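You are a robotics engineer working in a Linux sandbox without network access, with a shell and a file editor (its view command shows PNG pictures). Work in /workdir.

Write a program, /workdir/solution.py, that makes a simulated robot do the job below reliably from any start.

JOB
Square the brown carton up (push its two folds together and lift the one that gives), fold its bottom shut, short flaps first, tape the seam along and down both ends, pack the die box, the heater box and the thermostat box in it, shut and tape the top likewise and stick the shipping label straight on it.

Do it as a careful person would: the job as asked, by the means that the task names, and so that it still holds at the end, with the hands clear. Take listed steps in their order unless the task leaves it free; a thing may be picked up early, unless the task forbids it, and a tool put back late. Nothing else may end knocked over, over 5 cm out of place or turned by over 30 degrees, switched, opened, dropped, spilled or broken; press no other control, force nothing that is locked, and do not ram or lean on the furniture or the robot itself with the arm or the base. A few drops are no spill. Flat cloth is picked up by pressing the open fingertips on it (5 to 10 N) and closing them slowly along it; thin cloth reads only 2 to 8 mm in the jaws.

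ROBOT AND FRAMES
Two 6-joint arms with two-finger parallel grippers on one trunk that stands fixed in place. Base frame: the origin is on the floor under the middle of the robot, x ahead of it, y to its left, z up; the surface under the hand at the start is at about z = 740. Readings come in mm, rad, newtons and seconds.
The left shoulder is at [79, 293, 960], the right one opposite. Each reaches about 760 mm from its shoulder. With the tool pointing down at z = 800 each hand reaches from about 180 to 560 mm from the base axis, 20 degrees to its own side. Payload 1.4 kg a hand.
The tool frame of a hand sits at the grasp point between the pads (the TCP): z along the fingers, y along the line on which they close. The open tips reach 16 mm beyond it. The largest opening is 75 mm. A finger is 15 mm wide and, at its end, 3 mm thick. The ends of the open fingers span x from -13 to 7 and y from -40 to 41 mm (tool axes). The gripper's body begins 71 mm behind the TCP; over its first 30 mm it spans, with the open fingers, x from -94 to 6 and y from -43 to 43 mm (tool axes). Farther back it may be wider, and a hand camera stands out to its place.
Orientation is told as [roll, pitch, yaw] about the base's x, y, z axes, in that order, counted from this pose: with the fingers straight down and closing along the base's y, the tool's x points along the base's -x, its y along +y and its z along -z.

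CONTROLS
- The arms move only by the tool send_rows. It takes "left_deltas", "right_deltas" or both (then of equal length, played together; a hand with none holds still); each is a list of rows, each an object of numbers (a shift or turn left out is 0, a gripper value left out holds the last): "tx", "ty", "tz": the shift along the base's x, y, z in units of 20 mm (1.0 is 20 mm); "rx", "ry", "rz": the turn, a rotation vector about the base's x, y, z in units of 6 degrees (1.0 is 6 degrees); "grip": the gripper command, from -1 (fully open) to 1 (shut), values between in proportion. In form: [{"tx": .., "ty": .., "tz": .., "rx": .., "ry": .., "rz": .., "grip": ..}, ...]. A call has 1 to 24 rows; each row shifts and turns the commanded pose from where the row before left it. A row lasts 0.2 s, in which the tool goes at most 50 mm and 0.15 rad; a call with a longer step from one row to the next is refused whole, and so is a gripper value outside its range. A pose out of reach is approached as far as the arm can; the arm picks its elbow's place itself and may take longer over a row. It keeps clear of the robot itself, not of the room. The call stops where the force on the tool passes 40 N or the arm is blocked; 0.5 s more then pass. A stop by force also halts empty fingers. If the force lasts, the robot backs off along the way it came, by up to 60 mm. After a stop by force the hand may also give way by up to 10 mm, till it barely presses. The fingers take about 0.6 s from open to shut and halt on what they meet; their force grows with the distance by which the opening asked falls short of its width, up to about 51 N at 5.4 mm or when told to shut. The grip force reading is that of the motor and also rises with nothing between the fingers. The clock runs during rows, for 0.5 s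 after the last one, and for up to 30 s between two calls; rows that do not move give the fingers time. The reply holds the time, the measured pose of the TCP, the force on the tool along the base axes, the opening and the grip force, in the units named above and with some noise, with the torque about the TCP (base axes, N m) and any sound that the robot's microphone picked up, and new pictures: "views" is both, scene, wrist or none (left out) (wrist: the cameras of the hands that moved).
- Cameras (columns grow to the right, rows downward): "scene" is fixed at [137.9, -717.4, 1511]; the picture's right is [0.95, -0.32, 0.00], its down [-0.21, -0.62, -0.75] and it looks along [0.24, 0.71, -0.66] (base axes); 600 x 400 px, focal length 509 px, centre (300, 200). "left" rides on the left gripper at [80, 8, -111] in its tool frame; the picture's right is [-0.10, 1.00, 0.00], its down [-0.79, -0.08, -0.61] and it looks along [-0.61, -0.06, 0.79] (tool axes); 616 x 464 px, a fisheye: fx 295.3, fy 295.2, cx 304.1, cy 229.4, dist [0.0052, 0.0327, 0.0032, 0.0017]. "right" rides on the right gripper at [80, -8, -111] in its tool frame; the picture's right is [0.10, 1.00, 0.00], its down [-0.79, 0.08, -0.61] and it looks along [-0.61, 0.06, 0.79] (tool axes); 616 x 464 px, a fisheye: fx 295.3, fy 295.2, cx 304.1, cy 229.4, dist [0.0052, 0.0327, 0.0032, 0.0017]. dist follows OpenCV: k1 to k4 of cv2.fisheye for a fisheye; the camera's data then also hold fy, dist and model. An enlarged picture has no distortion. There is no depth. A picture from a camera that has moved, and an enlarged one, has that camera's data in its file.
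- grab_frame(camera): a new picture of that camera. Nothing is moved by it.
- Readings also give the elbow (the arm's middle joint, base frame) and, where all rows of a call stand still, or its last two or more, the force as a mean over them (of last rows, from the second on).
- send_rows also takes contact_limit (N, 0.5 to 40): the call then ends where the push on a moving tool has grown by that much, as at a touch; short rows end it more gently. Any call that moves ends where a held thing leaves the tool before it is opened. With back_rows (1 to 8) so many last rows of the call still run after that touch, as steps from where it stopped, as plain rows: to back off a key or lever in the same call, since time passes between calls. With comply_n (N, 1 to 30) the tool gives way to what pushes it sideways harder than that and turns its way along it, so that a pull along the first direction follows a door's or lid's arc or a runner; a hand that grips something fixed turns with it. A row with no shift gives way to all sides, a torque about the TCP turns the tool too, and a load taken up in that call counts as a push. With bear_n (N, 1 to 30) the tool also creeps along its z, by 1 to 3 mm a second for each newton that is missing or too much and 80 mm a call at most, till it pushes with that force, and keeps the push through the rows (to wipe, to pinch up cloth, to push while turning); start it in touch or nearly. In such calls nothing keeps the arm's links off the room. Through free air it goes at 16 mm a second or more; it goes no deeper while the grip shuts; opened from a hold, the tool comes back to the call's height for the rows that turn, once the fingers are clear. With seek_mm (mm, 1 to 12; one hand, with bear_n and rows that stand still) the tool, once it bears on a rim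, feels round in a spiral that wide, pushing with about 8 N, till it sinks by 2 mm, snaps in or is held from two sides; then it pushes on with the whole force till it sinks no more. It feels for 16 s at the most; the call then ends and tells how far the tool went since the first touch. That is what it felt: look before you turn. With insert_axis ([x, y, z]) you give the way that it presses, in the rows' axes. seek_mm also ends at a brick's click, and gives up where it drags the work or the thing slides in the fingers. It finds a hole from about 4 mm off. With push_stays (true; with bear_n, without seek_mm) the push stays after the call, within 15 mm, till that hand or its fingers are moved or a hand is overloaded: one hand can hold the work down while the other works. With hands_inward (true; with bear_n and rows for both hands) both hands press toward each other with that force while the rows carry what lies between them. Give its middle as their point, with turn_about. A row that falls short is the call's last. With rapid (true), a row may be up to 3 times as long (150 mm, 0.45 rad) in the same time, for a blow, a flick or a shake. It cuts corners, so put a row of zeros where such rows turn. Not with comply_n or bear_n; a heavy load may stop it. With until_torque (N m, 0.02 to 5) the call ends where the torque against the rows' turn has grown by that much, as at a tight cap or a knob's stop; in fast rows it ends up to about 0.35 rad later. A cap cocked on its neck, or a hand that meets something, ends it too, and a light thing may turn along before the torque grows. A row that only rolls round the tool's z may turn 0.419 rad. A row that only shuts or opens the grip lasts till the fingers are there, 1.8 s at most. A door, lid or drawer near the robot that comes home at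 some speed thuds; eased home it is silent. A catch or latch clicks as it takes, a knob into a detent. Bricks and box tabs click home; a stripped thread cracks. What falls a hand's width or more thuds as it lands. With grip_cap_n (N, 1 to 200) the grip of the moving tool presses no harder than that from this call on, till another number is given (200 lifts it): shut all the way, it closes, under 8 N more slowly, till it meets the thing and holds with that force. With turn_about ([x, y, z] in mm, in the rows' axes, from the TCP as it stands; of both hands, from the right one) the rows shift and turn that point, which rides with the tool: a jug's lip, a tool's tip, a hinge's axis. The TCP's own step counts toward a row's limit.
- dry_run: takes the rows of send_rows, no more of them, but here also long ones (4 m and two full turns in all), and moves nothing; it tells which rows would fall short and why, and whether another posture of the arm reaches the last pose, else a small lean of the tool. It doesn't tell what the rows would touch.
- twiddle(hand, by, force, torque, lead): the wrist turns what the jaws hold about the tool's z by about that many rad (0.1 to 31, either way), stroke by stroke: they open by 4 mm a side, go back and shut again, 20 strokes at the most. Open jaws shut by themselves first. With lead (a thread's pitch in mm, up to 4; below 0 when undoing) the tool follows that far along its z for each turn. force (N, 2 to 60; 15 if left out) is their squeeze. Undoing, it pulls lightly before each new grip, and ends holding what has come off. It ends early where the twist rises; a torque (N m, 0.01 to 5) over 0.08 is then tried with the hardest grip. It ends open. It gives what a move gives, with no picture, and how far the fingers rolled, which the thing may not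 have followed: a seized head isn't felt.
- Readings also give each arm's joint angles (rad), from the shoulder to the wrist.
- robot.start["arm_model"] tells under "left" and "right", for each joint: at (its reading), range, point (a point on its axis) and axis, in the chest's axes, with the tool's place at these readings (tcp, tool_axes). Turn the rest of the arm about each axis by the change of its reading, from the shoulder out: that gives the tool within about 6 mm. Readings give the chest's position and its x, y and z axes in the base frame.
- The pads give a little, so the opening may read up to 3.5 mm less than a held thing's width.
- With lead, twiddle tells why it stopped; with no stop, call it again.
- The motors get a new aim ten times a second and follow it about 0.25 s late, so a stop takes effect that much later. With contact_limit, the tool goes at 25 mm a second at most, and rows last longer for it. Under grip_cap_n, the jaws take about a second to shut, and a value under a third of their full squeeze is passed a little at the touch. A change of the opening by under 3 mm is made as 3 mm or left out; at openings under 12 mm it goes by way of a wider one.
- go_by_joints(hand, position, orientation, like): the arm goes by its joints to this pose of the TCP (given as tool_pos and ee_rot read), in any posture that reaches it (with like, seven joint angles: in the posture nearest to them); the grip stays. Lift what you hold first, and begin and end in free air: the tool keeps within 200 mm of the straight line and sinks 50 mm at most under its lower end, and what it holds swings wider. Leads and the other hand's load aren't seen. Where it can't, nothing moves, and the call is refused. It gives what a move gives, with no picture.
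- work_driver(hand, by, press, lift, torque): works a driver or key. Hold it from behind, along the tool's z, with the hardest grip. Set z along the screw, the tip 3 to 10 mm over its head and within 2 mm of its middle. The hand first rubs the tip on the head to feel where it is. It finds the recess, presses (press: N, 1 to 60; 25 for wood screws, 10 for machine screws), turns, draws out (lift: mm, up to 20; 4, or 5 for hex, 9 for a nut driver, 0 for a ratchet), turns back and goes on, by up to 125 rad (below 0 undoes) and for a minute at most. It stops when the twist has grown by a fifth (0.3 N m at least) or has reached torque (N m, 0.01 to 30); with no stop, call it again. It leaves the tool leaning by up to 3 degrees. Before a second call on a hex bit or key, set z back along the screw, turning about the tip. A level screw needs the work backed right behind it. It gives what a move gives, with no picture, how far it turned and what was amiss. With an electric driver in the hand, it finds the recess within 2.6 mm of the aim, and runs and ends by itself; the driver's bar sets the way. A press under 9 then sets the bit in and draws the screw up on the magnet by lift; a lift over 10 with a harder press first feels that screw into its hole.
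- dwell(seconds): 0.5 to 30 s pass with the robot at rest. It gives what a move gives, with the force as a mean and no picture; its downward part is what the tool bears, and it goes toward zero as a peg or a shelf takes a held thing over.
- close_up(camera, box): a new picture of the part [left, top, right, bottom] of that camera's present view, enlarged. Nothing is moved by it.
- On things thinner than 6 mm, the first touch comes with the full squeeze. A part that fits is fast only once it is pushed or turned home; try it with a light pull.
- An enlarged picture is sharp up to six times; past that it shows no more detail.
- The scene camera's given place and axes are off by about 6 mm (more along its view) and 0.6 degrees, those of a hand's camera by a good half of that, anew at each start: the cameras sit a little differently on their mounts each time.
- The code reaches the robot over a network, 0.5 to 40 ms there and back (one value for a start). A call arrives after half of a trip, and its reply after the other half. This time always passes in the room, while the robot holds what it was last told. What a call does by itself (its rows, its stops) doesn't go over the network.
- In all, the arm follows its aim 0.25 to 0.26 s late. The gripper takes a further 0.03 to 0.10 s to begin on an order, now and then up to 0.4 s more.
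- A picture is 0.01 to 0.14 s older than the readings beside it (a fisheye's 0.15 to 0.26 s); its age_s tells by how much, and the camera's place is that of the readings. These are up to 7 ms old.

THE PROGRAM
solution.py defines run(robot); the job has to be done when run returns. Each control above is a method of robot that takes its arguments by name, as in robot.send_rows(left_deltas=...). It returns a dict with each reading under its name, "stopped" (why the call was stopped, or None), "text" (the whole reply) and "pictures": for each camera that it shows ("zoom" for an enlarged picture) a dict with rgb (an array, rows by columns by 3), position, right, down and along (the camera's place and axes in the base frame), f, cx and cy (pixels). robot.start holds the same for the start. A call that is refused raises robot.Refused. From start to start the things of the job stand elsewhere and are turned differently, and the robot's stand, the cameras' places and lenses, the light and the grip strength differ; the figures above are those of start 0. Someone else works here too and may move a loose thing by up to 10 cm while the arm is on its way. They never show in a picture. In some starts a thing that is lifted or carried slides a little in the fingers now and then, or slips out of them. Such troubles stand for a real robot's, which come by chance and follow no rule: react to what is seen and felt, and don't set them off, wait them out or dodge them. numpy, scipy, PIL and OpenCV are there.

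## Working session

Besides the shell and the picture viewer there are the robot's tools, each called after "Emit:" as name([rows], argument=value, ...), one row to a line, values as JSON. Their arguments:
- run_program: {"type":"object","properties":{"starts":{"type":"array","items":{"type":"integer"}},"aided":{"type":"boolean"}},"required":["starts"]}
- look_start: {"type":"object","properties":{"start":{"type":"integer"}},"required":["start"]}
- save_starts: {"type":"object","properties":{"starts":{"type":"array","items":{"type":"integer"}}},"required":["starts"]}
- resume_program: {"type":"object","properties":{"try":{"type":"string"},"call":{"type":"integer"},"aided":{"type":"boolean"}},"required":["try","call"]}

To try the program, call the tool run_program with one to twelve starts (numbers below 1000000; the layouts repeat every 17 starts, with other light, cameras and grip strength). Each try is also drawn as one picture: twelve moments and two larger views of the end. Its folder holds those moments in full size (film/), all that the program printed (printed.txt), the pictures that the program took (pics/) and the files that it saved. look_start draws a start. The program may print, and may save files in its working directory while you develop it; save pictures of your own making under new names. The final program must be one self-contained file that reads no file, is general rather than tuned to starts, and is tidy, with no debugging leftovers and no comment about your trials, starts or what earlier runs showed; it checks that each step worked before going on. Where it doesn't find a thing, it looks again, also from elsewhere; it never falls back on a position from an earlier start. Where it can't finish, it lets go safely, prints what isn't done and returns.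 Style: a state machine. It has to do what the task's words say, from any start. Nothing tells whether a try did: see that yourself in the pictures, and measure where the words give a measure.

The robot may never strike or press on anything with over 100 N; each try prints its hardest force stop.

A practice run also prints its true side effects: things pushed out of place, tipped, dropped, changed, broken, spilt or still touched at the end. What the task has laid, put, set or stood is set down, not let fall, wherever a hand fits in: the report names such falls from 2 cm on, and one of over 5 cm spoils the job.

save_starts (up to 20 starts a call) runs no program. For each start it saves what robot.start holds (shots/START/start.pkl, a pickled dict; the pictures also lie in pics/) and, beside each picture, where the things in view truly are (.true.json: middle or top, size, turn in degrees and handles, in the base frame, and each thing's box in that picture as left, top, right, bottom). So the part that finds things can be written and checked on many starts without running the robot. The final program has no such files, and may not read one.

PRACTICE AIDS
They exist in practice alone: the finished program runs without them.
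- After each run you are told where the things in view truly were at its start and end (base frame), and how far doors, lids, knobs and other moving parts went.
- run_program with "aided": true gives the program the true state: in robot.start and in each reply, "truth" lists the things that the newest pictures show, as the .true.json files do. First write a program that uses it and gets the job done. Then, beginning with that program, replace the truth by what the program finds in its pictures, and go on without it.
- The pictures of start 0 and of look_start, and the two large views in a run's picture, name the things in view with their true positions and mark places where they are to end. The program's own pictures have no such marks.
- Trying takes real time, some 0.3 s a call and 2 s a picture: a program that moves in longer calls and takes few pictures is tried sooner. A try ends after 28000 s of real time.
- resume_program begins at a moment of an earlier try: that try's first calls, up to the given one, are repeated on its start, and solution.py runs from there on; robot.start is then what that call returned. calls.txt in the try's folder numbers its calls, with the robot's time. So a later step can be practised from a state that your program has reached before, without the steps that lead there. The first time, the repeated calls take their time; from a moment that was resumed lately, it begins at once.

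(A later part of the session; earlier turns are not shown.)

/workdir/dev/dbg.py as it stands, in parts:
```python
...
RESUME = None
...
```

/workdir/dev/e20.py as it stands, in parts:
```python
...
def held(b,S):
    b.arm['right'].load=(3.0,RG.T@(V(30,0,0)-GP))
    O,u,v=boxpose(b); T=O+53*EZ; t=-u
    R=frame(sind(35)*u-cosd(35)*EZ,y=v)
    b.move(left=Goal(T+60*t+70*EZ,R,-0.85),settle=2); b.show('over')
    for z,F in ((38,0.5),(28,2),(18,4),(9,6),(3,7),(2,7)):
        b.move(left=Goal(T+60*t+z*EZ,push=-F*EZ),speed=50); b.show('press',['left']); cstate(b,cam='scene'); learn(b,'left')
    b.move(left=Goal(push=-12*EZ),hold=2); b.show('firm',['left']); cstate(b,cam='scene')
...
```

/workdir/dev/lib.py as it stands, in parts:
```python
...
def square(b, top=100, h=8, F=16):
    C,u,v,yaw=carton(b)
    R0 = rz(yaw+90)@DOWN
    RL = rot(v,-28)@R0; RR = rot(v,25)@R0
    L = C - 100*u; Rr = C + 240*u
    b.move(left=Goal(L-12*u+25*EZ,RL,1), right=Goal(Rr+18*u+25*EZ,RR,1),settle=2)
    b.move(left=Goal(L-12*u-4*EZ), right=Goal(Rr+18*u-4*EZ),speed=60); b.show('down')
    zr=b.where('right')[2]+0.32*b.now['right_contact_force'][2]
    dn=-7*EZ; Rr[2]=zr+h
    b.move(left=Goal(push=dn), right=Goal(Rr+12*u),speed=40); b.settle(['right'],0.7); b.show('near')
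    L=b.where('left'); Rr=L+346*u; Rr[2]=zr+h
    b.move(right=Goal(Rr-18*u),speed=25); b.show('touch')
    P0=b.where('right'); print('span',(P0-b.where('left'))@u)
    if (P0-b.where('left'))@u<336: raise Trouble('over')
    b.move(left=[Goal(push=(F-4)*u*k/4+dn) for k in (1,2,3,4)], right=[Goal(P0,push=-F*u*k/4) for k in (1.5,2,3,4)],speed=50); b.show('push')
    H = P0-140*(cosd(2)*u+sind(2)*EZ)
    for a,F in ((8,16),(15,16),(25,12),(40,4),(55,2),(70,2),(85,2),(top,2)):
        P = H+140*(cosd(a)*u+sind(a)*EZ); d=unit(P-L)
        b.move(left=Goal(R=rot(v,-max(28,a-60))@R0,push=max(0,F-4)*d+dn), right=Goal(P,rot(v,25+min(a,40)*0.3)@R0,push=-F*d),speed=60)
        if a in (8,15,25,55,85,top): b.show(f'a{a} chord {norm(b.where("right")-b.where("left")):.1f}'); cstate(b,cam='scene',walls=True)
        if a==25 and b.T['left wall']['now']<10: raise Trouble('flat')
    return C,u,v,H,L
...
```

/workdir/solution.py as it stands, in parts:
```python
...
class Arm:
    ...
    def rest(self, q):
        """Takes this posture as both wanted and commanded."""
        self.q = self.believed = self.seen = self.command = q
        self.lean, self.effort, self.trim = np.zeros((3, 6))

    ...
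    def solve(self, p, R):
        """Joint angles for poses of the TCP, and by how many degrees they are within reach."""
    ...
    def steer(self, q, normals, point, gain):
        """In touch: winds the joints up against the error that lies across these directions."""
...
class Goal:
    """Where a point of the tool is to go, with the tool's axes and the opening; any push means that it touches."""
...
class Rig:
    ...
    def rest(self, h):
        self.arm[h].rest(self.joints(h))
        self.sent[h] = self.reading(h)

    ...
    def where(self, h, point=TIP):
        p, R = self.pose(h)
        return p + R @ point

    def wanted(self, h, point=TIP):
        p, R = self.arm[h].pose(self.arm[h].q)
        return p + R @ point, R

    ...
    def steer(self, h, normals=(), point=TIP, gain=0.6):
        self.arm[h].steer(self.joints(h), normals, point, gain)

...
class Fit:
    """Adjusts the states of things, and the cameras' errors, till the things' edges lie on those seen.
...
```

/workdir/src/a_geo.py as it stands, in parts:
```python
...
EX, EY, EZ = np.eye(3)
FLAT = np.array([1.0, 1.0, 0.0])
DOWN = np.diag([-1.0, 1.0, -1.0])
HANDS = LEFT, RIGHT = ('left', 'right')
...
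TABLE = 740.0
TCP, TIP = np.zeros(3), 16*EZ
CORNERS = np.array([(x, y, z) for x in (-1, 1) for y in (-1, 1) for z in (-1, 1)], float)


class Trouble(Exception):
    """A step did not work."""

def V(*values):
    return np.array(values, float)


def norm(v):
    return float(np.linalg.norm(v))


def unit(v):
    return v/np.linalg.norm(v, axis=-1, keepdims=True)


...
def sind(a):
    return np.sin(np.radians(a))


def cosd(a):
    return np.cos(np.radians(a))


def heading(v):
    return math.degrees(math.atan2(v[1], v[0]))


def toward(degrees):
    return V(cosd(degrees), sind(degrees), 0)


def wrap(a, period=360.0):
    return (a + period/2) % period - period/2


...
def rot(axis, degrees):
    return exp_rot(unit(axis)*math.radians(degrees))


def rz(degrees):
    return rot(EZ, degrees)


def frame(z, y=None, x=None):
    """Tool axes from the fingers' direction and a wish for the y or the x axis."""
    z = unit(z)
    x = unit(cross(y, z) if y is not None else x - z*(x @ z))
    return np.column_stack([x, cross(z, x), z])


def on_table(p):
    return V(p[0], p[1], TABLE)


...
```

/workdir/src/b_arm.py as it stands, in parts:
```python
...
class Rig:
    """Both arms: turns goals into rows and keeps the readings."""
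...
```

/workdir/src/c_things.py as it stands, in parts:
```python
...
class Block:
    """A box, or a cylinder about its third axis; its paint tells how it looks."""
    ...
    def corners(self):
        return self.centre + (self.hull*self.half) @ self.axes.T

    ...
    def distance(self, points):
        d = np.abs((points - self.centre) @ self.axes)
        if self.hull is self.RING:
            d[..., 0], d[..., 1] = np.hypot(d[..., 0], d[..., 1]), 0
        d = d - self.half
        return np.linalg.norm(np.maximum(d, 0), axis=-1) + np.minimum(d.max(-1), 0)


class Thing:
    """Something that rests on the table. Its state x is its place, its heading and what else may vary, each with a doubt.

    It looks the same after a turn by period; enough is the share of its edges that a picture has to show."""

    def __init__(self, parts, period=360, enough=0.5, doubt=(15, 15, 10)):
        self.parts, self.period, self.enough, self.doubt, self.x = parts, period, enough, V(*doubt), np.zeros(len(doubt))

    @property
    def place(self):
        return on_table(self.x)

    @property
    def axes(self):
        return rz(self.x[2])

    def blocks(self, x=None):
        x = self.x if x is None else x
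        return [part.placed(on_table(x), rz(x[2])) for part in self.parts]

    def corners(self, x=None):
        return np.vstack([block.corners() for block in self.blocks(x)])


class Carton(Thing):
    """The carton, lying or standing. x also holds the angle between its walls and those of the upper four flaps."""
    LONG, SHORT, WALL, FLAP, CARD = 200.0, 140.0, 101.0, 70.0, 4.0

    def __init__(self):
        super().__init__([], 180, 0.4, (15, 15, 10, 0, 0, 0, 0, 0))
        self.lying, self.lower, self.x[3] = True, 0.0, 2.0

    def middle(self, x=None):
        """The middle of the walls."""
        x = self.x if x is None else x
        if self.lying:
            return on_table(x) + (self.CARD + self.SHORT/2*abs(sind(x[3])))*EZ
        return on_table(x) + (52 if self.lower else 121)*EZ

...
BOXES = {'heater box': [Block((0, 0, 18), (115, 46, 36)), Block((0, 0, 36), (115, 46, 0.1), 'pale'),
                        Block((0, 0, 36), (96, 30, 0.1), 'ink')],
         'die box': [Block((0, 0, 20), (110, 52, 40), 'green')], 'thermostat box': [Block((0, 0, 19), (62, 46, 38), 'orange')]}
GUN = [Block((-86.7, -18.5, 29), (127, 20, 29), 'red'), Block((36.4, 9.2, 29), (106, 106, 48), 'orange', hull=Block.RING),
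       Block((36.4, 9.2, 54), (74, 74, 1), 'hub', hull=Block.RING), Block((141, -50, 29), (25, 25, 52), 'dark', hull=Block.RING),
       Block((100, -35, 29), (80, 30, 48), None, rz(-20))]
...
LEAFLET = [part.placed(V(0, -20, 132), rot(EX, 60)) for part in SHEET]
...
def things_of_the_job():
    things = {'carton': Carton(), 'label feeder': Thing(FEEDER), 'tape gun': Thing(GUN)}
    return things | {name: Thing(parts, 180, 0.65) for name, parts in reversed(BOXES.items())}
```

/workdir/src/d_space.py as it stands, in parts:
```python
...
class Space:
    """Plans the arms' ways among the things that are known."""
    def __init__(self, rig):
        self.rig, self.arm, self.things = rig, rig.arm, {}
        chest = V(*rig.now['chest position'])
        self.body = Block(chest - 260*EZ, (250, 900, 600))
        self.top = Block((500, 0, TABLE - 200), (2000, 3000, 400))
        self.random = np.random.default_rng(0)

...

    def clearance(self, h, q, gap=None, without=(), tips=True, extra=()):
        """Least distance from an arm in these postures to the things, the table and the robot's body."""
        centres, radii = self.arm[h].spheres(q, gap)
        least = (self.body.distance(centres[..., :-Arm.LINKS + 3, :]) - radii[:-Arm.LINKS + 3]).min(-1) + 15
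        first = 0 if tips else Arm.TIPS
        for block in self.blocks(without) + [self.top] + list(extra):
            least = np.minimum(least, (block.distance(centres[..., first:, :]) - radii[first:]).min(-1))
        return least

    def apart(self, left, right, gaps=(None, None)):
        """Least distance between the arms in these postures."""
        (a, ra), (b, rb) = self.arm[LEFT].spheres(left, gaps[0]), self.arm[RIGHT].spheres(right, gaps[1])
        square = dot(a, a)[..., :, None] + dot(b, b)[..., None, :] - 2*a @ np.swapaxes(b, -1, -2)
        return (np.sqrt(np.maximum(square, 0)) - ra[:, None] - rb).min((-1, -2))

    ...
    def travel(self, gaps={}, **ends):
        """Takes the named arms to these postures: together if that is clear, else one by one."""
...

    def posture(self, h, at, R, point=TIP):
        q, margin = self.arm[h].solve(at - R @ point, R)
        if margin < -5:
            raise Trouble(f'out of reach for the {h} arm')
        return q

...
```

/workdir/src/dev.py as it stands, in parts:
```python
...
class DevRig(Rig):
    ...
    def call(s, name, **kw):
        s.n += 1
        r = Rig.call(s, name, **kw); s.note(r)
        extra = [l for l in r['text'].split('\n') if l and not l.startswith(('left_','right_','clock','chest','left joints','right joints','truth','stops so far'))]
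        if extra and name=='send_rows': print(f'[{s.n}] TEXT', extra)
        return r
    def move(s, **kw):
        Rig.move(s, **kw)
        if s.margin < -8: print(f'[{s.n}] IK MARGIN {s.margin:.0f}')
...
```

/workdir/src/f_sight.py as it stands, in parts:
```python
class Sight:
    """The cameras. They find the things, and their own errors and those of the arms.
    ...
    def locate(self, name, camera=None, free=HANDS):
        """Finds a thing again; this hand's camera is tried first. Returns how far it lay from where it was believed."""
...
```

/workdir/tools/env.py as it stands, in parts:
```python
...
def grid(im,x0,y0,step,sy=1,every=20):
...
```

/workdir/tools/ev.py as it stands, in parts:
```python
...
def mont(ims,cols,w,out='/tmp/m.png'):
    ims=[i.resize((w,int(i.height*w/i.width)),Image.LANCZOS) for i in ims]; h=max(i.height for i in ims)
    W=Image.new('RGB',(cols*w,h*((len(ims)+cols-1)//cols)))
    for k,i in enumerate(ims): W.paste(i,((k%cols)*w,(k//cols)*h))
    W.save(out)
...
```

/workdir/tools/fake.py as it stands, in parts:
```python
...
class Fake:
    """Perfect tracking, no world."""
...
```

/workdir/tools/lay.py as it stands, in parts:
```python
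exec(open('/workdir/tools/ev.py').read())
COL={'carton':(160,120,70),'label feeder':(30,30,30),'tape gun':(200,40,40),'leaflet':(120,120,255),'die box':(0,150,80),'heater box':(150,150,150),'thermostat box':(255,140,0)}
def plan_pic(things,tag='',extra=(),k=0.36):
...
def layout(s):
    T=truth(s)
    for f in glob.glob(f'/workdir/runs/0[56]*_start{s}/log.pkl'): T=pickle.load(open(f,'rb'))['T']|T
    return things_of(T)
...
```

View /tmp/m.png

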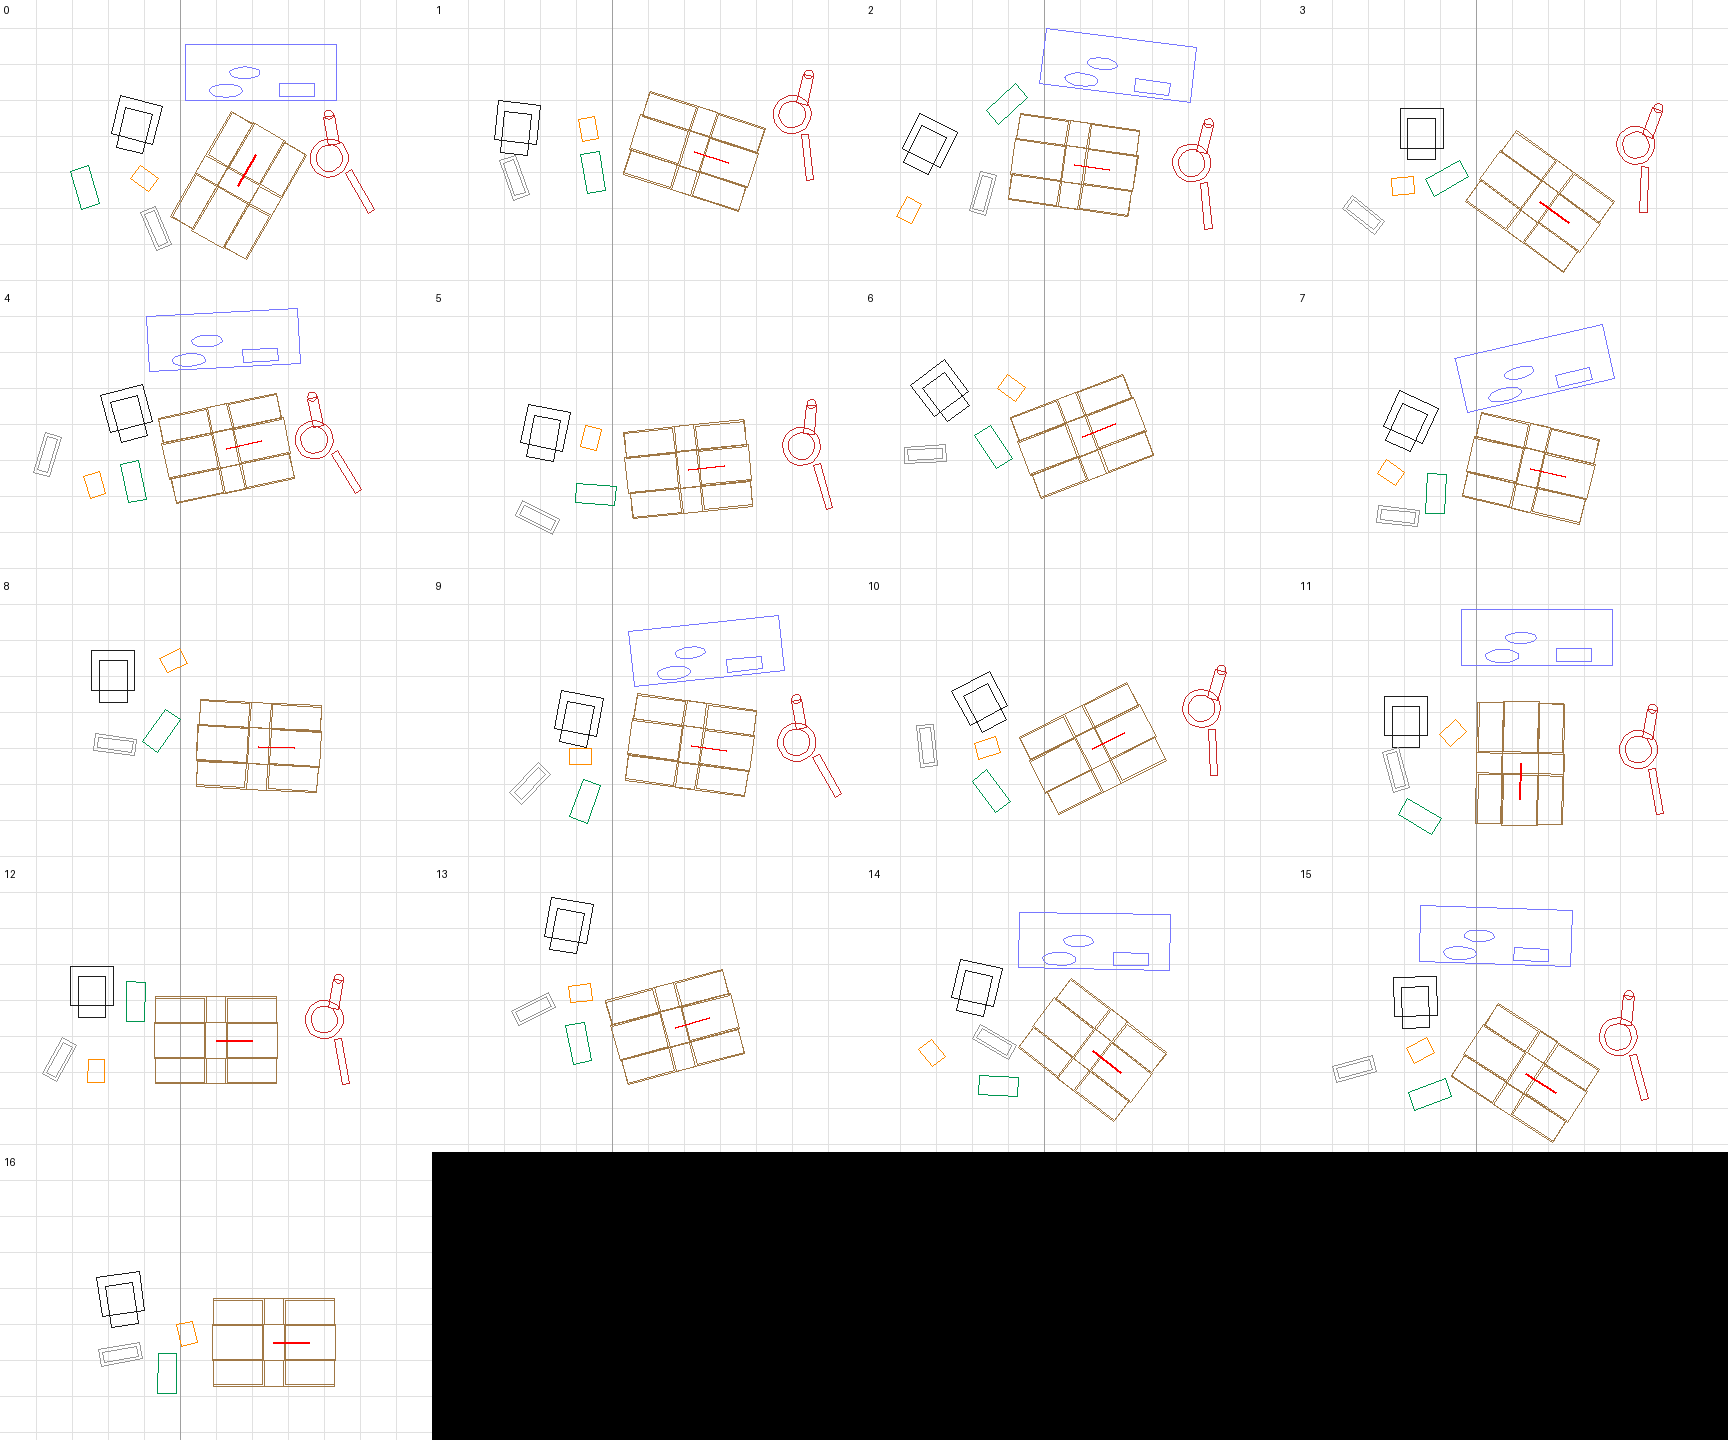

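```bash
cd /workdir
python3 - <<'EOF'
p='src/a_geo.py'; s=open(p).read()
s=s.replace("""TCP, TIP = np.zeros(3), 16*EZ
""","""TCP, TIP = np.zeros(3), 16*EZ
TOUCH = np.zeros(3)
""")
s=s.replace("""def heading(v):""","""def tand(a):
    return np.tan(np.radians(a))


def heading(v):""")
s+='''def grid(*axes):
    """All combinations of these values, one in each row."""
    return np.stack(np.meshgrid(*axes, indexing='ij'), -1).reshape(-1, len(axes)).astype(float)


def turns(degrees):
    return Rotation.from_rotvec(np.outer(np.radians(degrees), EZ)).as_matrix()


'''
open(p,'w').write(s)

p='src/d_space.py'; s=open(p).read()
s=s.replace("""        self.top = Block((500, 0, TABLE - 200), (2000, 3000, 400))
""","""        self.room_parts = [Block((500, 0, TABLE - 200), (2000, 3000, 400))]
""")
s=s.replace("""    def clearance(self, h, q, gap=None, without=(), tips=True, extra=()):""","""    def distance(self, points, without=()):
        \"\"\"From each point to the nearest thing.\"\"\"
        return np.min([block.distance(points) for block in self.blocks(without)], 0)

    def clearance(self, h, q, gap=None, without=(), tips=True):""")
s=s.replace("self.blocks(without) + [self.top] + list(extra)","self.blocks(without) + self.room_parts")
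s=s.replace("""    def posture(self, h, at, R, point=TIP):""","""    def approach(self, **goals):
        \"\"\"Takes the named hands to goals in free air.\"\"\"
        self.travel({h: goal.gap for h, goal in goals.items() if goal.gap is not None},
                    **{h: self.posture(h, goal.at, goal.R, goal.point) for h, goal in goals.items()})

    def posture(self, h, at, R, point=TIP):""")
open(p,'w').write(s)

p='src/f_sight.py'; s=open(p).read()
s=s.rstrip('\n')+'''

    def recheck(self, name, *cameras):
        """A last look before a thing is touched: is it still where it was?"""
        thing = self.things[name]
        fit = Fit([self.take(camera, thing.corners()) for camera in cameras], [thing], self.bias, self.spread, (10, 6, 3, 3), trust=3)
        if fit.match < 0.55 and fit.sight > 0.1:
            raise Trouble(f'the {name} is no longer where it was')
        if fit.matched > 25:
            thing.x = fit.states[0]
        return fit


'''
open(p,'w').write(s)

p='src/c_things.py'; s=open(p).read()
s=s.replace("""    def corners(self, x=None):
        return np.vstack([block.corners() for block in self.blocks(x)])
""","""    def corners(self, x=None):
        return np.vstack([block.corners() for block in self.blocks(x)])

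    def balls(self):
        \"\"\"Centres and radii of balls that fill it, in its own axes.\"\"\"
        found = []
        for part in self.parts:
            radius = min(part.half.min(), 15)
            if radius > 5:
                points = grid(*(np.linspace(radius - half, half - radius, math.ceil(half/radius - 0.3)) for half in part.half))
                points = part.centre + points @ part.axes.T
                found += [(*p, radius + 2) for p in points[part.distance(points) < 5 - radius]]
        return np.array(found)
""")
s=s.replace("""    def blocks(self, x=None):
        x = self.x if x is None else x
        slant, parts""","""    @property
    def flat(self):
        return self.lying and self.x[3] < 15

    def reach(self):
        \"\"\"Half its length and half its width on the table.\"\"\"
        return V(170 if self.flat else 104, 121 if self.lying else 74)

    def blocks(self, x=None):
        x = self.x if x is None else x
        slant, parts""")
open(p,'w').write(s)
EOF
cat > src/g_skill.py <<'EOF'
# ---------------------------------------------------------------- the hands' skills

class Grip:
    """How a thing is held: the TCP and the tool's axes in the thing's own axes, the width between the jaws, and its drawbacks."""

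    def __init__(self, at, R, width, opening, squeeze, cost=0.0):
        self.at, self.R, self.width, self.opening, self.squeeze, self.cost = at, R, width, opening, squeeze, cost

    def goal(self, x, up=0.0, back=0.0, **how):
        R = rz(x[2]) @ self.R
        return Goal(on_table(x) + rz(x[2]) @ self.at + up*EZ - back*R[:, 2], R, point=TCP, **how)


class Hands:
    """What the hands can do."""
    SIDES = {LEFT: 0, RIGHT: 180}
    CLAMP_RANGE = -138, -42

    def __init__(self, rig):
        self.rig, self.space = rig, Space(rig)
        self.sight = Sight(rig, self.space)
        self.things, self.carton = self.sight.things, self.sight.things['carton']
        self.held = {}

    def lean(self, h, spots, slants):
        """Axes in which shut fingers best reach these spots (a place and the heading of the push), as for a push along x."""
        options = grid(slants, range(-10, 55, 10), (0, -25, 25), (1, -1))
        R = np.array([frame(V(tand(slant), side*tand(pitch), -1), y=-side*EX) @ rz(twist) for slant, pitch, twist, side in options])
        rate = np.min([self.space.rate(h, at, rz(a) @ R, gap=0, without=['carton'], tips=False) for at, a in spots], 0)
        best = np.argmax(np.minimum(rate, 25) - np.abs(options[:, :3] - V(slants[0], 10, 0)) @ V(0.15, 0.05, 0.08))
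        if rate[best] < 0:
            raise Trouble(f'no room for the {h} hand')
        return R[best]

    def press(self, h, normal, force, point=TIP):
        """Presses on a face that is about where the hand is meant to be; returns how much farther on it is."""
        start = self.rig.wanted(h, point)[0]
        for _ in range(4):
            self.rig.move(**{h: Goal(push=force*normal, point=point)}, hold=1)
            at = self.rig.wanted(h, point)[0]
            beyond = (self.rig.where(h, point) - at) @ normal
            self.rig.move(**{h: Goal(at + beyond*normal, push=force*normal, point=point)}, speed=60)
            if abs(beyond) < 3:
                break
        return (self.rig.where(h, point) - start) @ normal

    def clamp(self, path, half, hover):
        """Takes the carton between the shut fingers of both hands and carries it along a path of middles and headings."""
        rig, flat = self.rig, self.carton.flat
        (first, a), (last, b) = path[0], path[-1]
        stops = path + [(first + hover*EZ, a), (last + hover*EZ, b)]
        R = {h: self.lean(h, [(middle - (half + 8)*toward(c + side), c + side) for middle, c in stops], (10, 18) if flat else (32, 40, 48))
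             for h, side in self.SIDES.items()}
        offset = dict.fromkeys(HANDS, np.zeros(3))

        def goals(middle, c, out, force=None):
            return {h: Goal(middle + offset[h] - (half + out)*toward(c + side), rz(c + side) @ R[h], 0,
                            None if force is None else force*toward(c + side)) for h, side in self.SIDES.items()}

        def go(*steps, **how):
            rig.move(**{h: [goals(*step)[h] for step in steps] for h in HANDS}, **how)

        def check(c):
            if abs((rig.where(RIGHT) - rig.where(LEFT)) @ toward(c) - 2*half) > 12:
                raise Trouble("the carton isn't between the fingers")
        wide = 10 if flat else 18
        self.space.approach(**goals(first + hover*EZ, a, wide + 6))
        self.sight.recheck('carton', *HANDS)
        go((first + 25*flat*EZ, a, wide), settle=3)
        if flat:
            go((first - 6*EZ, a, wide, 0), speed=60)
            offset = {h: (rig.where(h) - first)*EZ for h in HANDS}
        go((first, a, wide, 0), (first, a, -5, 0), speed=40)
        go((first, a, 0, 3), (first, a, 0, 6), speed=40)
        check(a)
        for k in range(1, len(path), 3):
            go(*[(middle, c, 0, 6) for middle, c in path[k:k + 3]], speed=70, turn=30)
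            check(path[k:k + 3][-1][1])
            for h in HANDS:
                rig.steer(h, [toward(path[k:k + 3][-1][1])])
        go((last, b, 0, 6), (last, b, 0, 0), (last + 3*EZ, b, wide, 0), speed=60)
        go((last + hover*EZ, b, wide + 6))

    def quarter_turns(self, yaw, turn):
        """Splits a turn of the carton into clampings: for each the side that is taken (0 to 3) and the share of the turn done."""
        steps, done = [], 0.0
        while not steps or abs(turn - done) > 2:
            headings = wrap(yaw + done + 90*np.arange(4) + 90) - 90
            gains = np.clip(headings + turn - done, *self.CLAMP_RANGE) - headings
            usable = (headings >= self.CLAMP_RANGE[0] - 3) & (headings <= self.CLAMP_RANGE[1] + 3)
            side = int(np.argmin(np.abs(turn - done - gains) + 1000*~usable + 3*(np.arange(4) % 2)))
            done += gains[side]
            steps.append((side, min(1.0, done/turn) if abs(turn) > 2 else 1.0))
        return steps[:-1] + [(steps[-1][0], 1.0)]

    def sweep(self, states, sides):
        """Points that the carton covers in these states, with room for the fingers on these sides."""
        a, b = self.carton.reach()
        sheet = grid(np.linspace(-a, a, int(a/15)), np.linspace(-b, b, int(b/15)), [15] if self.carton.flat else [25, 75])
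        fingers = grid((-1, 1), (-15, 0, 15), (45,)) if self.carton.flat else np.zeros((0, 3))
        return np.vstack([on_table(x) + np.vstack([sheet, fingers*V((a, b)[side % 2] + 35, 1, 1) @ rz(90*side).T]) @ rz(x[2]).T
                          for x, side in zip(states, sides)])

    def way_for_carton(self, target, loose=()):
        """The clearest way to a place and heading: its states, the side that is clamped at each, and the least room on it."""
        start = self.carton.x[:3]
        steps = self.quarter_turns(start[2], target[2] - start[2])
        shares = np.concatenate([np.linspace(a, b, 6) for a, (_, b) in zip([0] + [share for _, share in steps], steps)])
        sides = np.repeat([side for side, _ in steps], 6)
        ways = []
        for bulge in grid((0, -25, 25, -50), (0, -25, 25, -50, 50), (0,)):
            states = start + shares[:, None]*(target - start) + np.sin(math.pi*shares)[:, None]*bulge
            room = np.array([self.space.distance(self.sweep([x], [side]), ['carton', *loose]).min() for x, side in zip(states, sides)])
            ways.append((np.minimum(room, 20).mean() + min(room[1:].min(), 15) - 0.04*norm(bulge), states, room[1:].min()))
            if ways[-1][0] >= 35:
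                break
        _, states, room = max(ways, key=lambda way: way[0])
        return states, sides, room

    def shift_carton(self, target, slack=V(15, 15, 5)):
        """Slides the carton to a place and heading."""
        carton = self.carton
        for _ in range(7):
            self.sight.locate('carton')
            if (np.abs(carton.x[:3] - target) < slack).all():
                return
            states, sides, _ = self.way_for_carton(target)
            height = TABLE if carton.flat else carton.middle()[2] + 18
            path = [(V(x, y, height), wrap(yaw + 90*sides[0])) for x, y, yaw in states[:6]]
            lifted = [(middle + (10 if carton.flat else 4)*EZ, a) for middle, a in path]
            self.clamp([path[0], *lifted, path[-1]], carton.reach()[sides[0] % 2] + 2, 70 if carton.flat else 100)
            carton.x[:3] = states[5]
        raise Trouble("the carton doesn't go where it should")

    def hang_carton(self, at, below, beyond, place):
        """Lifts the carton by a point on its ends, so that it swings a quarter turn, and sets it down at a place.

        Before the turn its far lower edge lies below and beyond that point."""
        a = wrap(self.carton.x[2] + 90, 180) - 90
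        top, end = on_table(place) + (math.hypot(below, beyond) + 10)*EZ, on_table(place) + (beyond - 2)*EZ
        path = [(at + s*(top - at), a) for s in np.linspace(0, 1, 4)] + [(top + s*(end - top), a) for s in (0.05, 0.6, 1)]
        self.clamp(path, 106, 100)

    def rate_grips(self, h, name, grips, x):
        """How well a thing in this state can be taken with each grip."""
        at, R = (np.array([getattr(grip, part) for grip in grips]) for part in ('at', 'R'))
        at, R, gaps = on_table(x) + at @ rz(x[2]).T, rz(x[2]) @ R, np.array([grip.opening for grip in grips])
        rate = np.zeros(len(grips))
        for gap in set(gaps):
            k = gaps == gap
            rate[k] = np.min([self.space.rate(h, at[k] - back*R[k, :, 2], R[k], TCP, gap=gap, without=[name]) for back in (0, 35, 70)], 0)
        return rate

    def take(self, h, name, grip):
        """Grips a thing and lifts it."""
        rig, arm, thing = self.rig, self.rig.arm[h], self.things[name]
        self.space.approach(**{h: grip.goal(thing.x, back=70, gap=grip.opening)})
        self.sight.recheck(name, h)
        rig.move(**{h: grip.goal(thing.x, back=30)}, settle=2)
        rig.move(**{h: grip.goal(thing.x, push=TOUCH)}, speed=80)
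        rig.move(**{h: Goal(gap=0, push=TOUCH)}, hold=7, cap=grip.squeeze)
        if abs(rig.gap(h) + 1 - grip.width) > 5:
            rig.move(**{h: Goal(gap=grip.opening, push=TOUCH)}, hold=3, cap=200)
            raise Trouble(f"the {name} isn't in the fingers")
        off = grip.R.T @ (thing.axes.T @ (rig.where(h, TCP) - thing.place) - grip.at)
        grip = Grip(grip.at + grip.R @ (off*V(1, 0, 1)), grip.R, grip.width, grip.opening, grip.squeeze)
        balls = thing.balls()
        arm.held = np.column_stack([(balls[:, :3] - grip.at) @ grip.R, balls[:, 3]])
        arm.load = thing.weight, arm.held[:, :3].mean(0)
        self.held[h] = name, grip
        del self.space.things[name]
        rig.move(**{h: grip.goal(thing.x, up=25)}, speed=100)

    def let_go(self, h, gap):
        name, _ = self.held.pop(h)
        arm = self.rig.arm[h]
        arm.held, arm.load = np.zeros((0, 4)), None
        self.rig.move(**{h: Goal(gap=gap, push=TOUCH)}, hold=3, cap=200)
        return name

    def put(self, h, x):
        """Sets what a hand holds down on the table."""
        name, grip = self.held[h]
        self.space.approach(**{h: grip.goal(x, up=25)})
        self.rig.move(**{h: grip.goal(x, up=12)}, settle=3)
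        self.rig.move(**{h: grip.goal(x, up=-2, push=TOUCH)}, speed=40)
        self.things[name].x, self.space.things[name] = x, self.things[name]
        self.let_go(h, grip.opening)
        self.rig.move(**{h: grip.goal(x, back=70)})

    def back_off(self):
        """Takes both hands off whatever they touch; what they have lost is noted as lying about."""
        for h, (name, grip) in list(self.held.items()):
            if self.rig.gap(h) < grip.width - 8:
                self.space.things[self.let_go(h, grip.opening)] = self.things[name]
        for h in HANDS:
            self.rig.rest(h)
            at, R = self.rig.wanted(h)
            ways = [at + far*unit(way) for far in (70, 35) for way in (EZ - R[:, 2], -R[:, 2], EZ)]
            q, margin = self.rig.arm[h].solve(np.array(ways) - R @ TIP, np.array([R]*len(ways)))
            worth = np.minimum(np.minimum(margin, self.space.room({h: q})), 25) - np.arange(len(ways))
            if self.space.room({h: self.rig.arm[h].q}) < 25:
                self.rig.move(**{h: Goal(ways[np.argmax(worth)])}, speed=100)


EOF
python3 - <<'EOF'
p='/workdir/src/c_things.py'; s=open(p).read()
s=s.replace("""    def __init__(self, parts, period=360, enough=0.5, doubt=(15, 15, 10)):
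        self.parts, self.period, self.enough, self.doubt, self.x = parts, period, enough, V(*doubt), np.zeros(len(doubt))
""","""    def __init__(self, parts, period=360, enough=0.5, doubt=(15, 15, 10), weight=2.4):
        self.parts, self.period, self.enough, self.weight = parts, period, enough, weight
        self.doubt, self.x = V(*doubt), np.zeros(len(doubt))
""")
s=s.replace("Thing(parts, 180, 0.65) for","Thing(parts, 180, 0.65, weight=1.5) for")
open(p,'w').write(s)
EOF
```

```text
(no output)
```

```bash
cd /workdir; cat > src/h_job.py <<'EOF'
# ---------------------------------------------------------------- the job

def tilted(degrees):
    """Tool axes with x along x and the fingers down, but pointing along x by so much."""
    return frame(V(sind(degrees), 0, -cosd(degrees)), x=EX)


def box_grips(box):
    length, width, height = 2*box.parts[0].half
    grips = []
    for turn in (0, 180) + (90, 270)*(length < 70):
        across = length if turn % 180 else width
        for tilt, roll, shift, extra in grid((15, 0, -18, -35, -50), (0, -10, 10, -20, 20), (0, -25, 25)[:1 + 2*(length > 70)], (24, 14)):
            grips.append(Grip(rz(turn) @ V(shift, 0, height - 4), rz(turn) @ rot(EX, roll) @ tilted(tilt), across, min(75, across + extra),
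                              14, 0.5*abs(roll) + 0.05*abs(tilt) + 0.1*abs(shift) + 0.5*(24 - min(extra, 75 - across))))
    return grips


def packing_grips(box):
    length, width, height = 2*box.parts[0].half
    return [Grip(rz(turn) @ V(14*(length > 70), 0, height - 4), rz(turn) @ tilted(23), width, width + extra, 14, 0.5*(24 - extra))
            for turn in (0, 180) for extra in (23, 14)]


HANDLE = V(-62, -19, 25)
TURNING_GRIPS = [Grip(HANDLE, rot(EY, -pitch) @ DOWN, 20, 52, 200, 0.1*pitch) for pitch in (5, 20, 35)]
TAPING_GRIP = Grip(HANDLE, tilted(33), 20, 52, 200)
ROLLER = V(141, -50, 29)


class Job(Hands):
    """The state machine. Each state looks, acts, checks what came of it and names the next state."""

    def survey(self):
        self.sight.survey()
        self.measure_table()
        return 'ready_gun'

    def measure_table(self):
        """The table reaches at least as far as what stands on it; the room's wall may be right beside that."""
        feet = np.vstack([self.things[name].corners() for name in (*BOXES, 'label feeder')] + [self.carton.place - 70*EX])
        self.feet, self.left_end = feet, max(340, feet[:, 1].max())
        self.space.room_parts.append(Block((500, self.left_end + 290, 1000), (2000, 400, 2000)))
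        self.gun_home = self.things['tape gun'].x.copy()

    def front(self, y):
        """From where on there is table for certain."""
        return np.minimum(330, (self.feet[:, 0] + 0.12*np.abs(self.feet[:, 1] - np.asarray(y)[..., None])).min(-1))

    def best_grip(self, h, name, grips, *states):
        rate = np.min([self.rate_grips(h, name, grips, x) for x in states], 0)
        worth = np.minimum(rate, 15) - [grip.cost for grip in grips] - 100*(rate < 3)
        return grips[np.argmax(worth)], worth.max()

    def gun_stand(self):
        """Where the gun lies so that the hand can take it from the front, out of the carton's way."""
        gun, roll, options = self.things['tape gun'], GUN[1].centre*FLAT, []
        start = on_table(self.gun_home) + rz(self.gun_home[2]) @ roll
        for dx, dy, yaw in grid((0, -30, 30, -60), (0, -35, -70), (45, 58, 70, 82)):
            x = V(*(start + V(dx, dy, 0) - rz(yaw) @ roll)[:2], yaw)
            balls = gun.balls()
            room = (self.space.distance(on_table(x) + balls[:, :3] @ rz(yaw).T, ['tape gun']) - balls[:, 3]).min()
            reach = min(self.rate_grips(RIGHT, 'tape gun', [TAPING_GRIP], x)[0],
                        self.best_grip(RIGHT, 'tape gun', TURNING_GRIPS, gun.x, x)[1] + 8)
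            cost = 0.03*abs(dx) - 0.03*dy + 0.1*max(0, start[1] + dy + 470) + 0.2*max(0, self.front(x[1]) + 40 - start[0] - dx)
            options.append((min(room, 25) + min(reach, 18) - cost, x))
        return max(options, key=lambda option: option[0])[1]

    def move_gun(self, x):
        gun = self.things['tape gun']
        self.take(RIGHT, 'tape gun', self.best_grip(RIGHT, 'tape gun', TURNING_GRIPS, gun.x, x)[0])
        grip = self.held[RIGHT][1]
        self.rig.move(right=[grip.goal(gun.x + s*(x - gun.x), up=25) for s in (0.5, 1)], speed=100, turn=30)
        self.put(RIGHT, x)

    def ready_gun(self):
        self.sight.locate('tape gun')
        self.stand = self.gun_stand()
        self.move_gun(self.stand)
        return 'make_room'

    def squaring_room(self, x):
        """Points that the carton and the fingers pass while it is squared up."""
        wall = [(-170 - d, v, d + 5) for d in range(0, 101, 20) for v in np.linspace(-121, 121, 9)]
        fingers = [(u, v, z) for u, z in ((-200, 15), (-235, 50), (-265, 80), (205, 15), (235, 55)) for v in (-20, 0, 25, 50)]
        return np.vstack([on_table(x) + np.array(wall + fingers) @ rz(x[2]).T, self.sweep([x], [0])])

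    def working_room(self, place):
        """Points that the standing carton passes as it is turned."""
        return on_table(place) + np.array([r*toward(a) + z*EZ for r in (50, 100, 135) for a in range(0, 360, 12) for z in (20, 75)])

    def choose_places(self):
        """Where the carton is squared up, and where it then stands."""
        fixed, yaw = ['carton', *BOXES], self.carton.x[2]
        front = float(self.front(-120))

        def worth(points):
            near = np.minimum(self.space.distance(points, ['carton']), 15)
            return 2*min(self.space.distance(points, fixed).min(), 20) + 0.3*np.mean(np.sort(near)[:10]).clip(-20)
        self.bench = max(grid((370, 385, 400, 415), range(-170, -99, 15)),
                         key=lambda p: worth(self.working_room(p)) - 0.1*abs(p[1] + 125) - 0.15*abs(p[0] - max(385, front + 90)))
        self.flat_place = max(grid(range(340, 441, 20), range(-230, -39, 15), yaw + wrap(V(-90, -98, -82) - yaw)),
                              key=lambda x: worth(self.squaring_room(x)) - 0.4*abs(wrap(x[2] + 90))
                              - 0.04*abs(x[1] + 130) - 0.1*abs(x[0] - 385) - 0.3*max(0, front + 60 - x[0]))
        states, sides, _ = self.way_for_carton(self.flat_place, BOXES)
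        self.keep_free = np.vstack([self.sweep(states, sides), self.squaring_room(self.flat_place), self.working_room(self.bench)])

    def spots_for(self, name):
        """Free places for a box, from which it can be packed; the handiest first."""
        box = self.things[name]
        xs = grid(range(220, 541, 20), np.arange(60, self.left_end, 20), range(0, 180, 15))
        R, part = turns(xs[:, 2]), box.parts[0]
        places = np.column_stack([xs[:, :2], np.full(len(xs), TABLE)])
        rim = places[:, None] + (part.centre + grid(np.linspace(-1, 1, 6), (-1, 0, 1), (0,))*part.half) @ np.swapaxes(R, 1, 2)
        room = self.space.distance(rim, [name]).min(1)
        keep = (room > 18) & (rim[..., 1].max(1) < self.left_end) & (rim[..., 0].min(1) > self.front(xs[:, 1]) - 10)
        xs, R, places, room = xs[keep], R[keep], places[keep], room[keep]
        aside = part.distance((self.keep_free - places[:, None]) @ R).min(1)
        reach = np.max([np.min([self.space.rate(LEFT, places + R @ (grip.at - back*grip.R[:, 2]), R @ grip.R, TCP, gap=grip.opening,
                                                without=[name]) for back in (0, 70)], 0) for grip in packing_grips(box)[::2]], 0)
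        worth = np.minimum(reach, 15) + 0.4*np.minimum(room, 50) + np.minimum(aside, 25) - 0.02*np.linalg.norm(places - box.place, axis=1)
        return [xs[k] for k in np.argsort(-worth) if reach[k] > 5 and aside[k] > 10]

    def move_box(self, name):
        """Sets a box down at a better place; tells whether there is one that the hand gets it to."""
        box = self.things[name]
        grips = box_grips(box)
        grips = [grip for grip, rate in zip(grips, self.rate_grips(LEFT, name, grips, box.x)) if rate > 3]
        for spot in self.spots_for(name)[:40*bool(grips)]:
            grip, worth, x = max(((*self.best_grip(LEFT, name, grips, box.x, x), x) for x in (spot, spot - V(0, 0, 180))),
                                 key=lambda option: option[1])
            if worth > -50:
                self.take(LEFT, name, grip)
                self.put(LEFT, x)
                return True
        return False

    def make_room(self):
        """Moves the boxes that lie where the carton has to go."""
        self.choose_places()
        room = {name: self.things[name].blocks()[0].distance(self.keep_free).min() for name in BOXES}
        for name in sorted(BOXES, key=room.get):
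            if room[name] < 8:
                self.sight.locate(name)
                if self.move_box(name):
                    return 'make_room'
        return 'square_up'

    def square_up(self):
        """Pushes the two folds together, lifts the right one, and bends the walls well past square so that they stay."""
        self.shift_carton(self.flat_place, V(12, 8, 5))
        rig, carton = self.rig, self.carton
        u, v, _ = carton.axes.T
        upright = rz(carton.x[2] + 90) @ DOWN

        def slanted(degrees):
            return rot(v, degrees) @ upright

        def tips(height, **how):
            return {LEFT: Goal(carton.place - 182*u + height*EZ, slanted(-28), 0, **how),
                    RIGHT: Goal(carton.place + 186*u + height*EZ, slanted(25), 0, **how)}
        self.space.approach(**tips(70))
        self.sight.recheck('carton', *HANDS)
        rig.move(**tips(22), settle=2)
        rig.move(**tips(-7, push=TOUCH), speed=60)
        level = rig.where(RIGHT)[2] + 0.32*rig.now['right_contact_force'][2] + (8, 6.5, 9.5, 5.5)[self.failures['square_up'] % 4]
        anchor, down = rig.where(LEFT), -7*EZ

        def fold(far):
            return anchor*FLAT + far*u + level*EZ
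        rig.move(left=Goal(anchor, push=down), right=Goal(fold(366)), speed=40, settle=0.8)
        rig.move(right=Goal(fold(328), push=TOUCH), speed=25)
        anchor, start = rig.where(LEFT), rig.where(RIGHT)
        if abs((start - anchor) @ u - 343) > 7:
            raise Trouble("the folds aren't between the fingers")
        rig.move(left=[Goal(push=force*u + down) for force in (3, 6, 9, 12)],
                 right=[Goal(start, push=-force*u) for force in (6, 8, 12, 16)], speed=50)
        hinge = start - 140*(cosd(2)*u + sind(2)*EZ)

        def arc(angle, radius=140):
            return hinge + radius*(cosd(angle)*u + sind(angle)*EZ)
        for steps in ((8, 16), (15, 16), (25, 12)), ((40, 4), (55, 2)), ((70, 2), (85, 2), (100, 2)):
            for angle, force in steps:
                line = unit(arc(angle) - anchor)
                rig.move(left=Goal(R=slanted(-max(28, angle - 60)), push=max(0, force - 4)*line + down),
                         right=Goal(arc(angle), slanted(25 + 0.3*min(angle, 40)), push=-force*line), speed=60)
            if norm(rig.where(RIGHT) - arc(angle)) > 14:
                raise Trouble("the carton doesn't open")
        corner = rig.where(RIGHT) + 3*EZ - 3*u

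        def over(at, slant, beyond=20):
            return Goal(at + rot(v, slant - 17) @ (2*u - beyond*EZ), slanted(slant), push=TOUCH)
        carton.x[:4] = *(anchor + 103*u)[:2], carton.x[2], 90
        rig.move(right=[over(corner, 20, 8), over(corner, 0, 14), over(corner - 4*EZ, -25)], speed=40)
        hinge = corner - 144*EZ
        rig.move(left=[Goal(anchor + far*(EZ - u)) for far in (10, 90, 150)], speed=80)
        rig.move(right=[over(arc(angle), -25) for angle in (105, 120, 135, 148)], speed=60)
        rig.call('dwell', seconds=20)
        rig.move(right=[over(arc(angle, 144), -25) for angle in (135, 120, 105, 90, 75)], speed=60)
        rig.move(right=Goal(hinge + 60*u + 200*EZ))
        carton.x[3], carton.doubt[3] = 85, 12
        return 'stand_up'

    def stand_up(self):
        """Stands the lying carton on its far end."""
        carton = self.carton
        self.sight.locate('carton')
        self.hang_carton(carton.middle() - 42*carton.axes[:, 1], 74, 94 if carton.lower else 163, self.bench)
        carton.lying, carton.x[:2] = False, self.bench
        self.sight.locate('carton')
        return 'done'


EOF
cat > tools/dry.py <<'EOF'
exec(open('/workdir/tools/lay.py').read().split("if __name__")[0]); exec(open('/workdir/tools/fake.py').read())
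import collections, traceback
from multiprocessing import Pool
cv2.setNumThreads(1)
class FakeSight:
    def __init__(s,rig,space): s.things=things_of_the_job(); s.space=space
    def locate(s,name,*a,**k): s.space.things[name]=s.things[name]; return 0
    def recheck(s,*a): pass
Sight=FakeSight
class FRig(Rig):
    def move(s,**kw):
        Rig.move(s,**kw); J=s.job
        s.worst=min(s.worst,s.margin)
        s.near=min(s.near,float(J.space.apart(s.arm[LEFT].q,s.arm[RIGHT].q)))
    def gap(s,h):
        g=Rig.gap(s,h); return s.want.get(h,0) if g<1 else g
    def joints(s,h): return s.arm[h].q if hasattr(s.arm[h],'q') else Rig.joints(s,h)
def make(s,seed=None):
    rig=FRig(Fake(s)); rig.want={}; J=Job(rig); rig.job=J; J.failures=collections.Counter(); L=layout(s)
    if 'tape gun' not in L:
        L['tape gun']=things_of_the_job()['tape gun']; c=L['carton'].corners(); L['tape gun'].x=V(L['carton'].x[0]+30,c[:,1].min()-100,15)
    if 'leaflet' not in L: L['leaflet']=Thing(LEAFLET); L['leaflet'].x=V(max(690,L['carton'].corners()[:,0].max()+115),-170,-90)
    for n,t in L.items():
        if n in J.things: J.things[n].x=t.x; t=J.things[n]
        J.space.things[n]=t
    take=J.take
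    def take2(h,name,grip):
        rig.want[h]=grip.width; J.note+=f' take {name[:4]}(c{grip.cost:.0f})'; take(h,name,grip)
    let=J.let_go
    def let2(h,gap): rig.want[h]=0; return let(h,gap)
    J.take=take2; J.let_go=let2; J.note=''
    J.measure_table(); return J
def dry(s,stop='done',state='ready_gun'):
    J=make(s); rig=J.rig; o=f'{s}:'; pics=[]
    while state!=stop:
        rig.worst=rig.near=99; t0=time.time(); J.note=''
        try: new=getattr(J,state)()
        except Trouble as e: o+=f' [{state} TROUBLE {e} @{traceback.extract_tb(e.__traceback__)[-2].name}]'; new=stop
        o+=f' {state[:9]}{J.note} m{rig.worst:.0f}'+(f' a{rig.near:.0f}' if rig.near<60 else '')+(f' {time.time()-t0:.0f}s' if time.time()-t0>8 else '')+';'
        if new=='square_up':
            c=Carton(); c.x[:3]=J.flat_place
            pics.append(plan_pic(J.space.things,f'{s} {J.flat_place} {J.bench}',[('blue',b) for b in c.blocks()[::3]]))
        state=new
    return o+f' t={rig.now["clock"]:.0f}',pics
if __name__=='__main__':
    ss=[int(a) for a in sys.argv[1:]] or range(17); P=[]
    for o,p in Pool(4).imap(dry,ss): print(o); P+=p
    if P: mont(P,4,432)
EOF
OMP_NUM_THREADS=1 timeout 550 python3 tools/dry.py
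```

```text
0: ready_gun take tape(c0) m31; make_room m99; [square_up TROUBLE the folds aren't between the fingers @dry] square_up m29; t=55
1: ready_gun take tape(c2) m16; make_room m99; [square_up TROUBLE the folds aren't between the fingers @dry] square_up m30; t=39
2: ready_gun take tape(c0) m33; make_room m99; [square_up TROUBLE the folds aren't between the fingers @dry] square_up m41; t=38multiprocessing.pool.RemoteTraceback: 
"""
Traceback (most recent call last):
  File "/workdir/tools/dry.py", line 37, in dry
    try: new=getattr(J,state)()
             ~~~~~~~~~~~~~~~~^^
  File "<string>", line 145, in make_room
  File "<string>", line 127, in move_box
  File "<string>", line 11, in box_grips
TypeError: can't multiply sequence by non-int of type 'numpy.bool'
"""

The above exception was the direct cause of the following exception:

Traceback (most recent call last):
  File "/workdir/tools/dry.py", line 47, in <module>
    for o,p in Pool(4).imap(dry,ss): print(o); P+=p
               ~~~~~~~~~~~~^^^^^^^^
TypeError: can't multiply sequence by non-int of type 'numpy.bool'
```

```bash
cd /workdir; python3 - <<'EOF'
import re
for p in ('src/g_skill.py','src/h_job.py'):
    s=open(p).read()
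    s=s.replace("(90, 270)*(length < 70)","(90, 270)*int(length < 70)")
    s=s.replace("""            if abs((rig.where(RIGHT) - rig.where(LEFT)) @ toward(c) - 2*half) > 12:
                raise Trouble("the carton isn't between the fingers")
""","""            expect(abs((rig.where(RIGHT) - rig.where(LEFT)) @ toward(c) - 2*half) < 12, "the carton isn't between the fingers")
""")
    s=s.replace("""        if abs((start - anchor) @ u - 343) > 7:
            raise Trouble("the folds aren't between the fingers")
""","""        expect(abs((start - anchor) @ u - 343) < 7, "the folds aren't between the fingers")
""")
    s=s.replace("""            if norm(rig.where(RIGHT) - arc(angle)) > 14:
                raise Trouble("the carton doesn't open")
""","""            expect(norm(rig.where(RIGHT) - arc(angle)) < 14, "the carton doesn't open")
""")
    open(p,'w').write(s)
p='src/a_geo.py'; s=open(p).read()
s=s.replace('''def V(*values):''','''def expect(condition, otherwise):
    if not condition:
        raise Trouble(otherwise)


def V(*values):''')
open(p,'w').write(s)
p='tools/dry.py'; s=open(p).read()
s=s.replace("Sight=FakeSight\n","Sight=FakeSight\ndef expect(c,o): pass\n")
open(p,'w').write(s)
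EOF
OMP_NUM_THREADS=1 timeout 550 python3 tools/dry.py
```

```text
0: ready_gun take tape(c0) m31; make_room m99; square_up m6; stand_up m24; t=117
1: ready_gun take tape(c2) m16; make_room m99; square_up m4; stand_up m23; t=101
2: ready_gun take tape(c0) m33; make_room m99; square_up m-31; stand_up m24; t=104
3: ready_gun take tape(c0) m27; make_room take die (c3) m30; make_room m99; square_up m5; stand_up m24; t=117
4: ready_gun take tape(c0) m33; make_room m99; square_up m-2; stand_up m26; t=103
5: ready_gun take tape(c0) m26; make_room take die (c0) m38; make_room m99; square_up m7; stand_up m24; t=119
6: ready_gun take tape(c0) m19; make_room take die (c0) m33; make_room m99; square_up m-44; stand_up m23; t=125
7: ready_gun take tape(c0) m30; make_room m99; square_up m-5; stand_up m24; t=102
8: ready_gun take tape(c0) m28; make_room take die (c1) m18; make_room m99; square_up m-44; stand_up m23; t=125
9: ready_gun take tape(c0) m31; make_room m99; square_up m9; stand_up m24; t=101
10: ready_gun take tape(c0) m21; make_room m99; square_up m1; stand_up m24; t=102
11: ready_gun take tape(c0) m33; make_room take ther(c0) m22; make_room m99; square_up m-5; stand_up m24; t=136
12: ready_gun take tape(c0) m32; make_room m99; square_up m-31; stand_up m24; t=105
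13: ready_gun take tape(c0) m24; make_room m99; square_up m-8; stand_up m23; t=101
14: ready_gun take tape(c0) m32; make_room take heat(c0) m24; make_room take die (c0) m41; make_room m99; square_up m-20; stand_up m24; t=134
15: ready_gun take tape(c0) m35; make_room m99; square_up m-5; stand_up m24; t=103
16: ready_gun take tape(c0) m31; make_room take ther(c0) m27; make_room take die (c0) m43; make_room m99; square_up m5; stand_up m24; t=136
```

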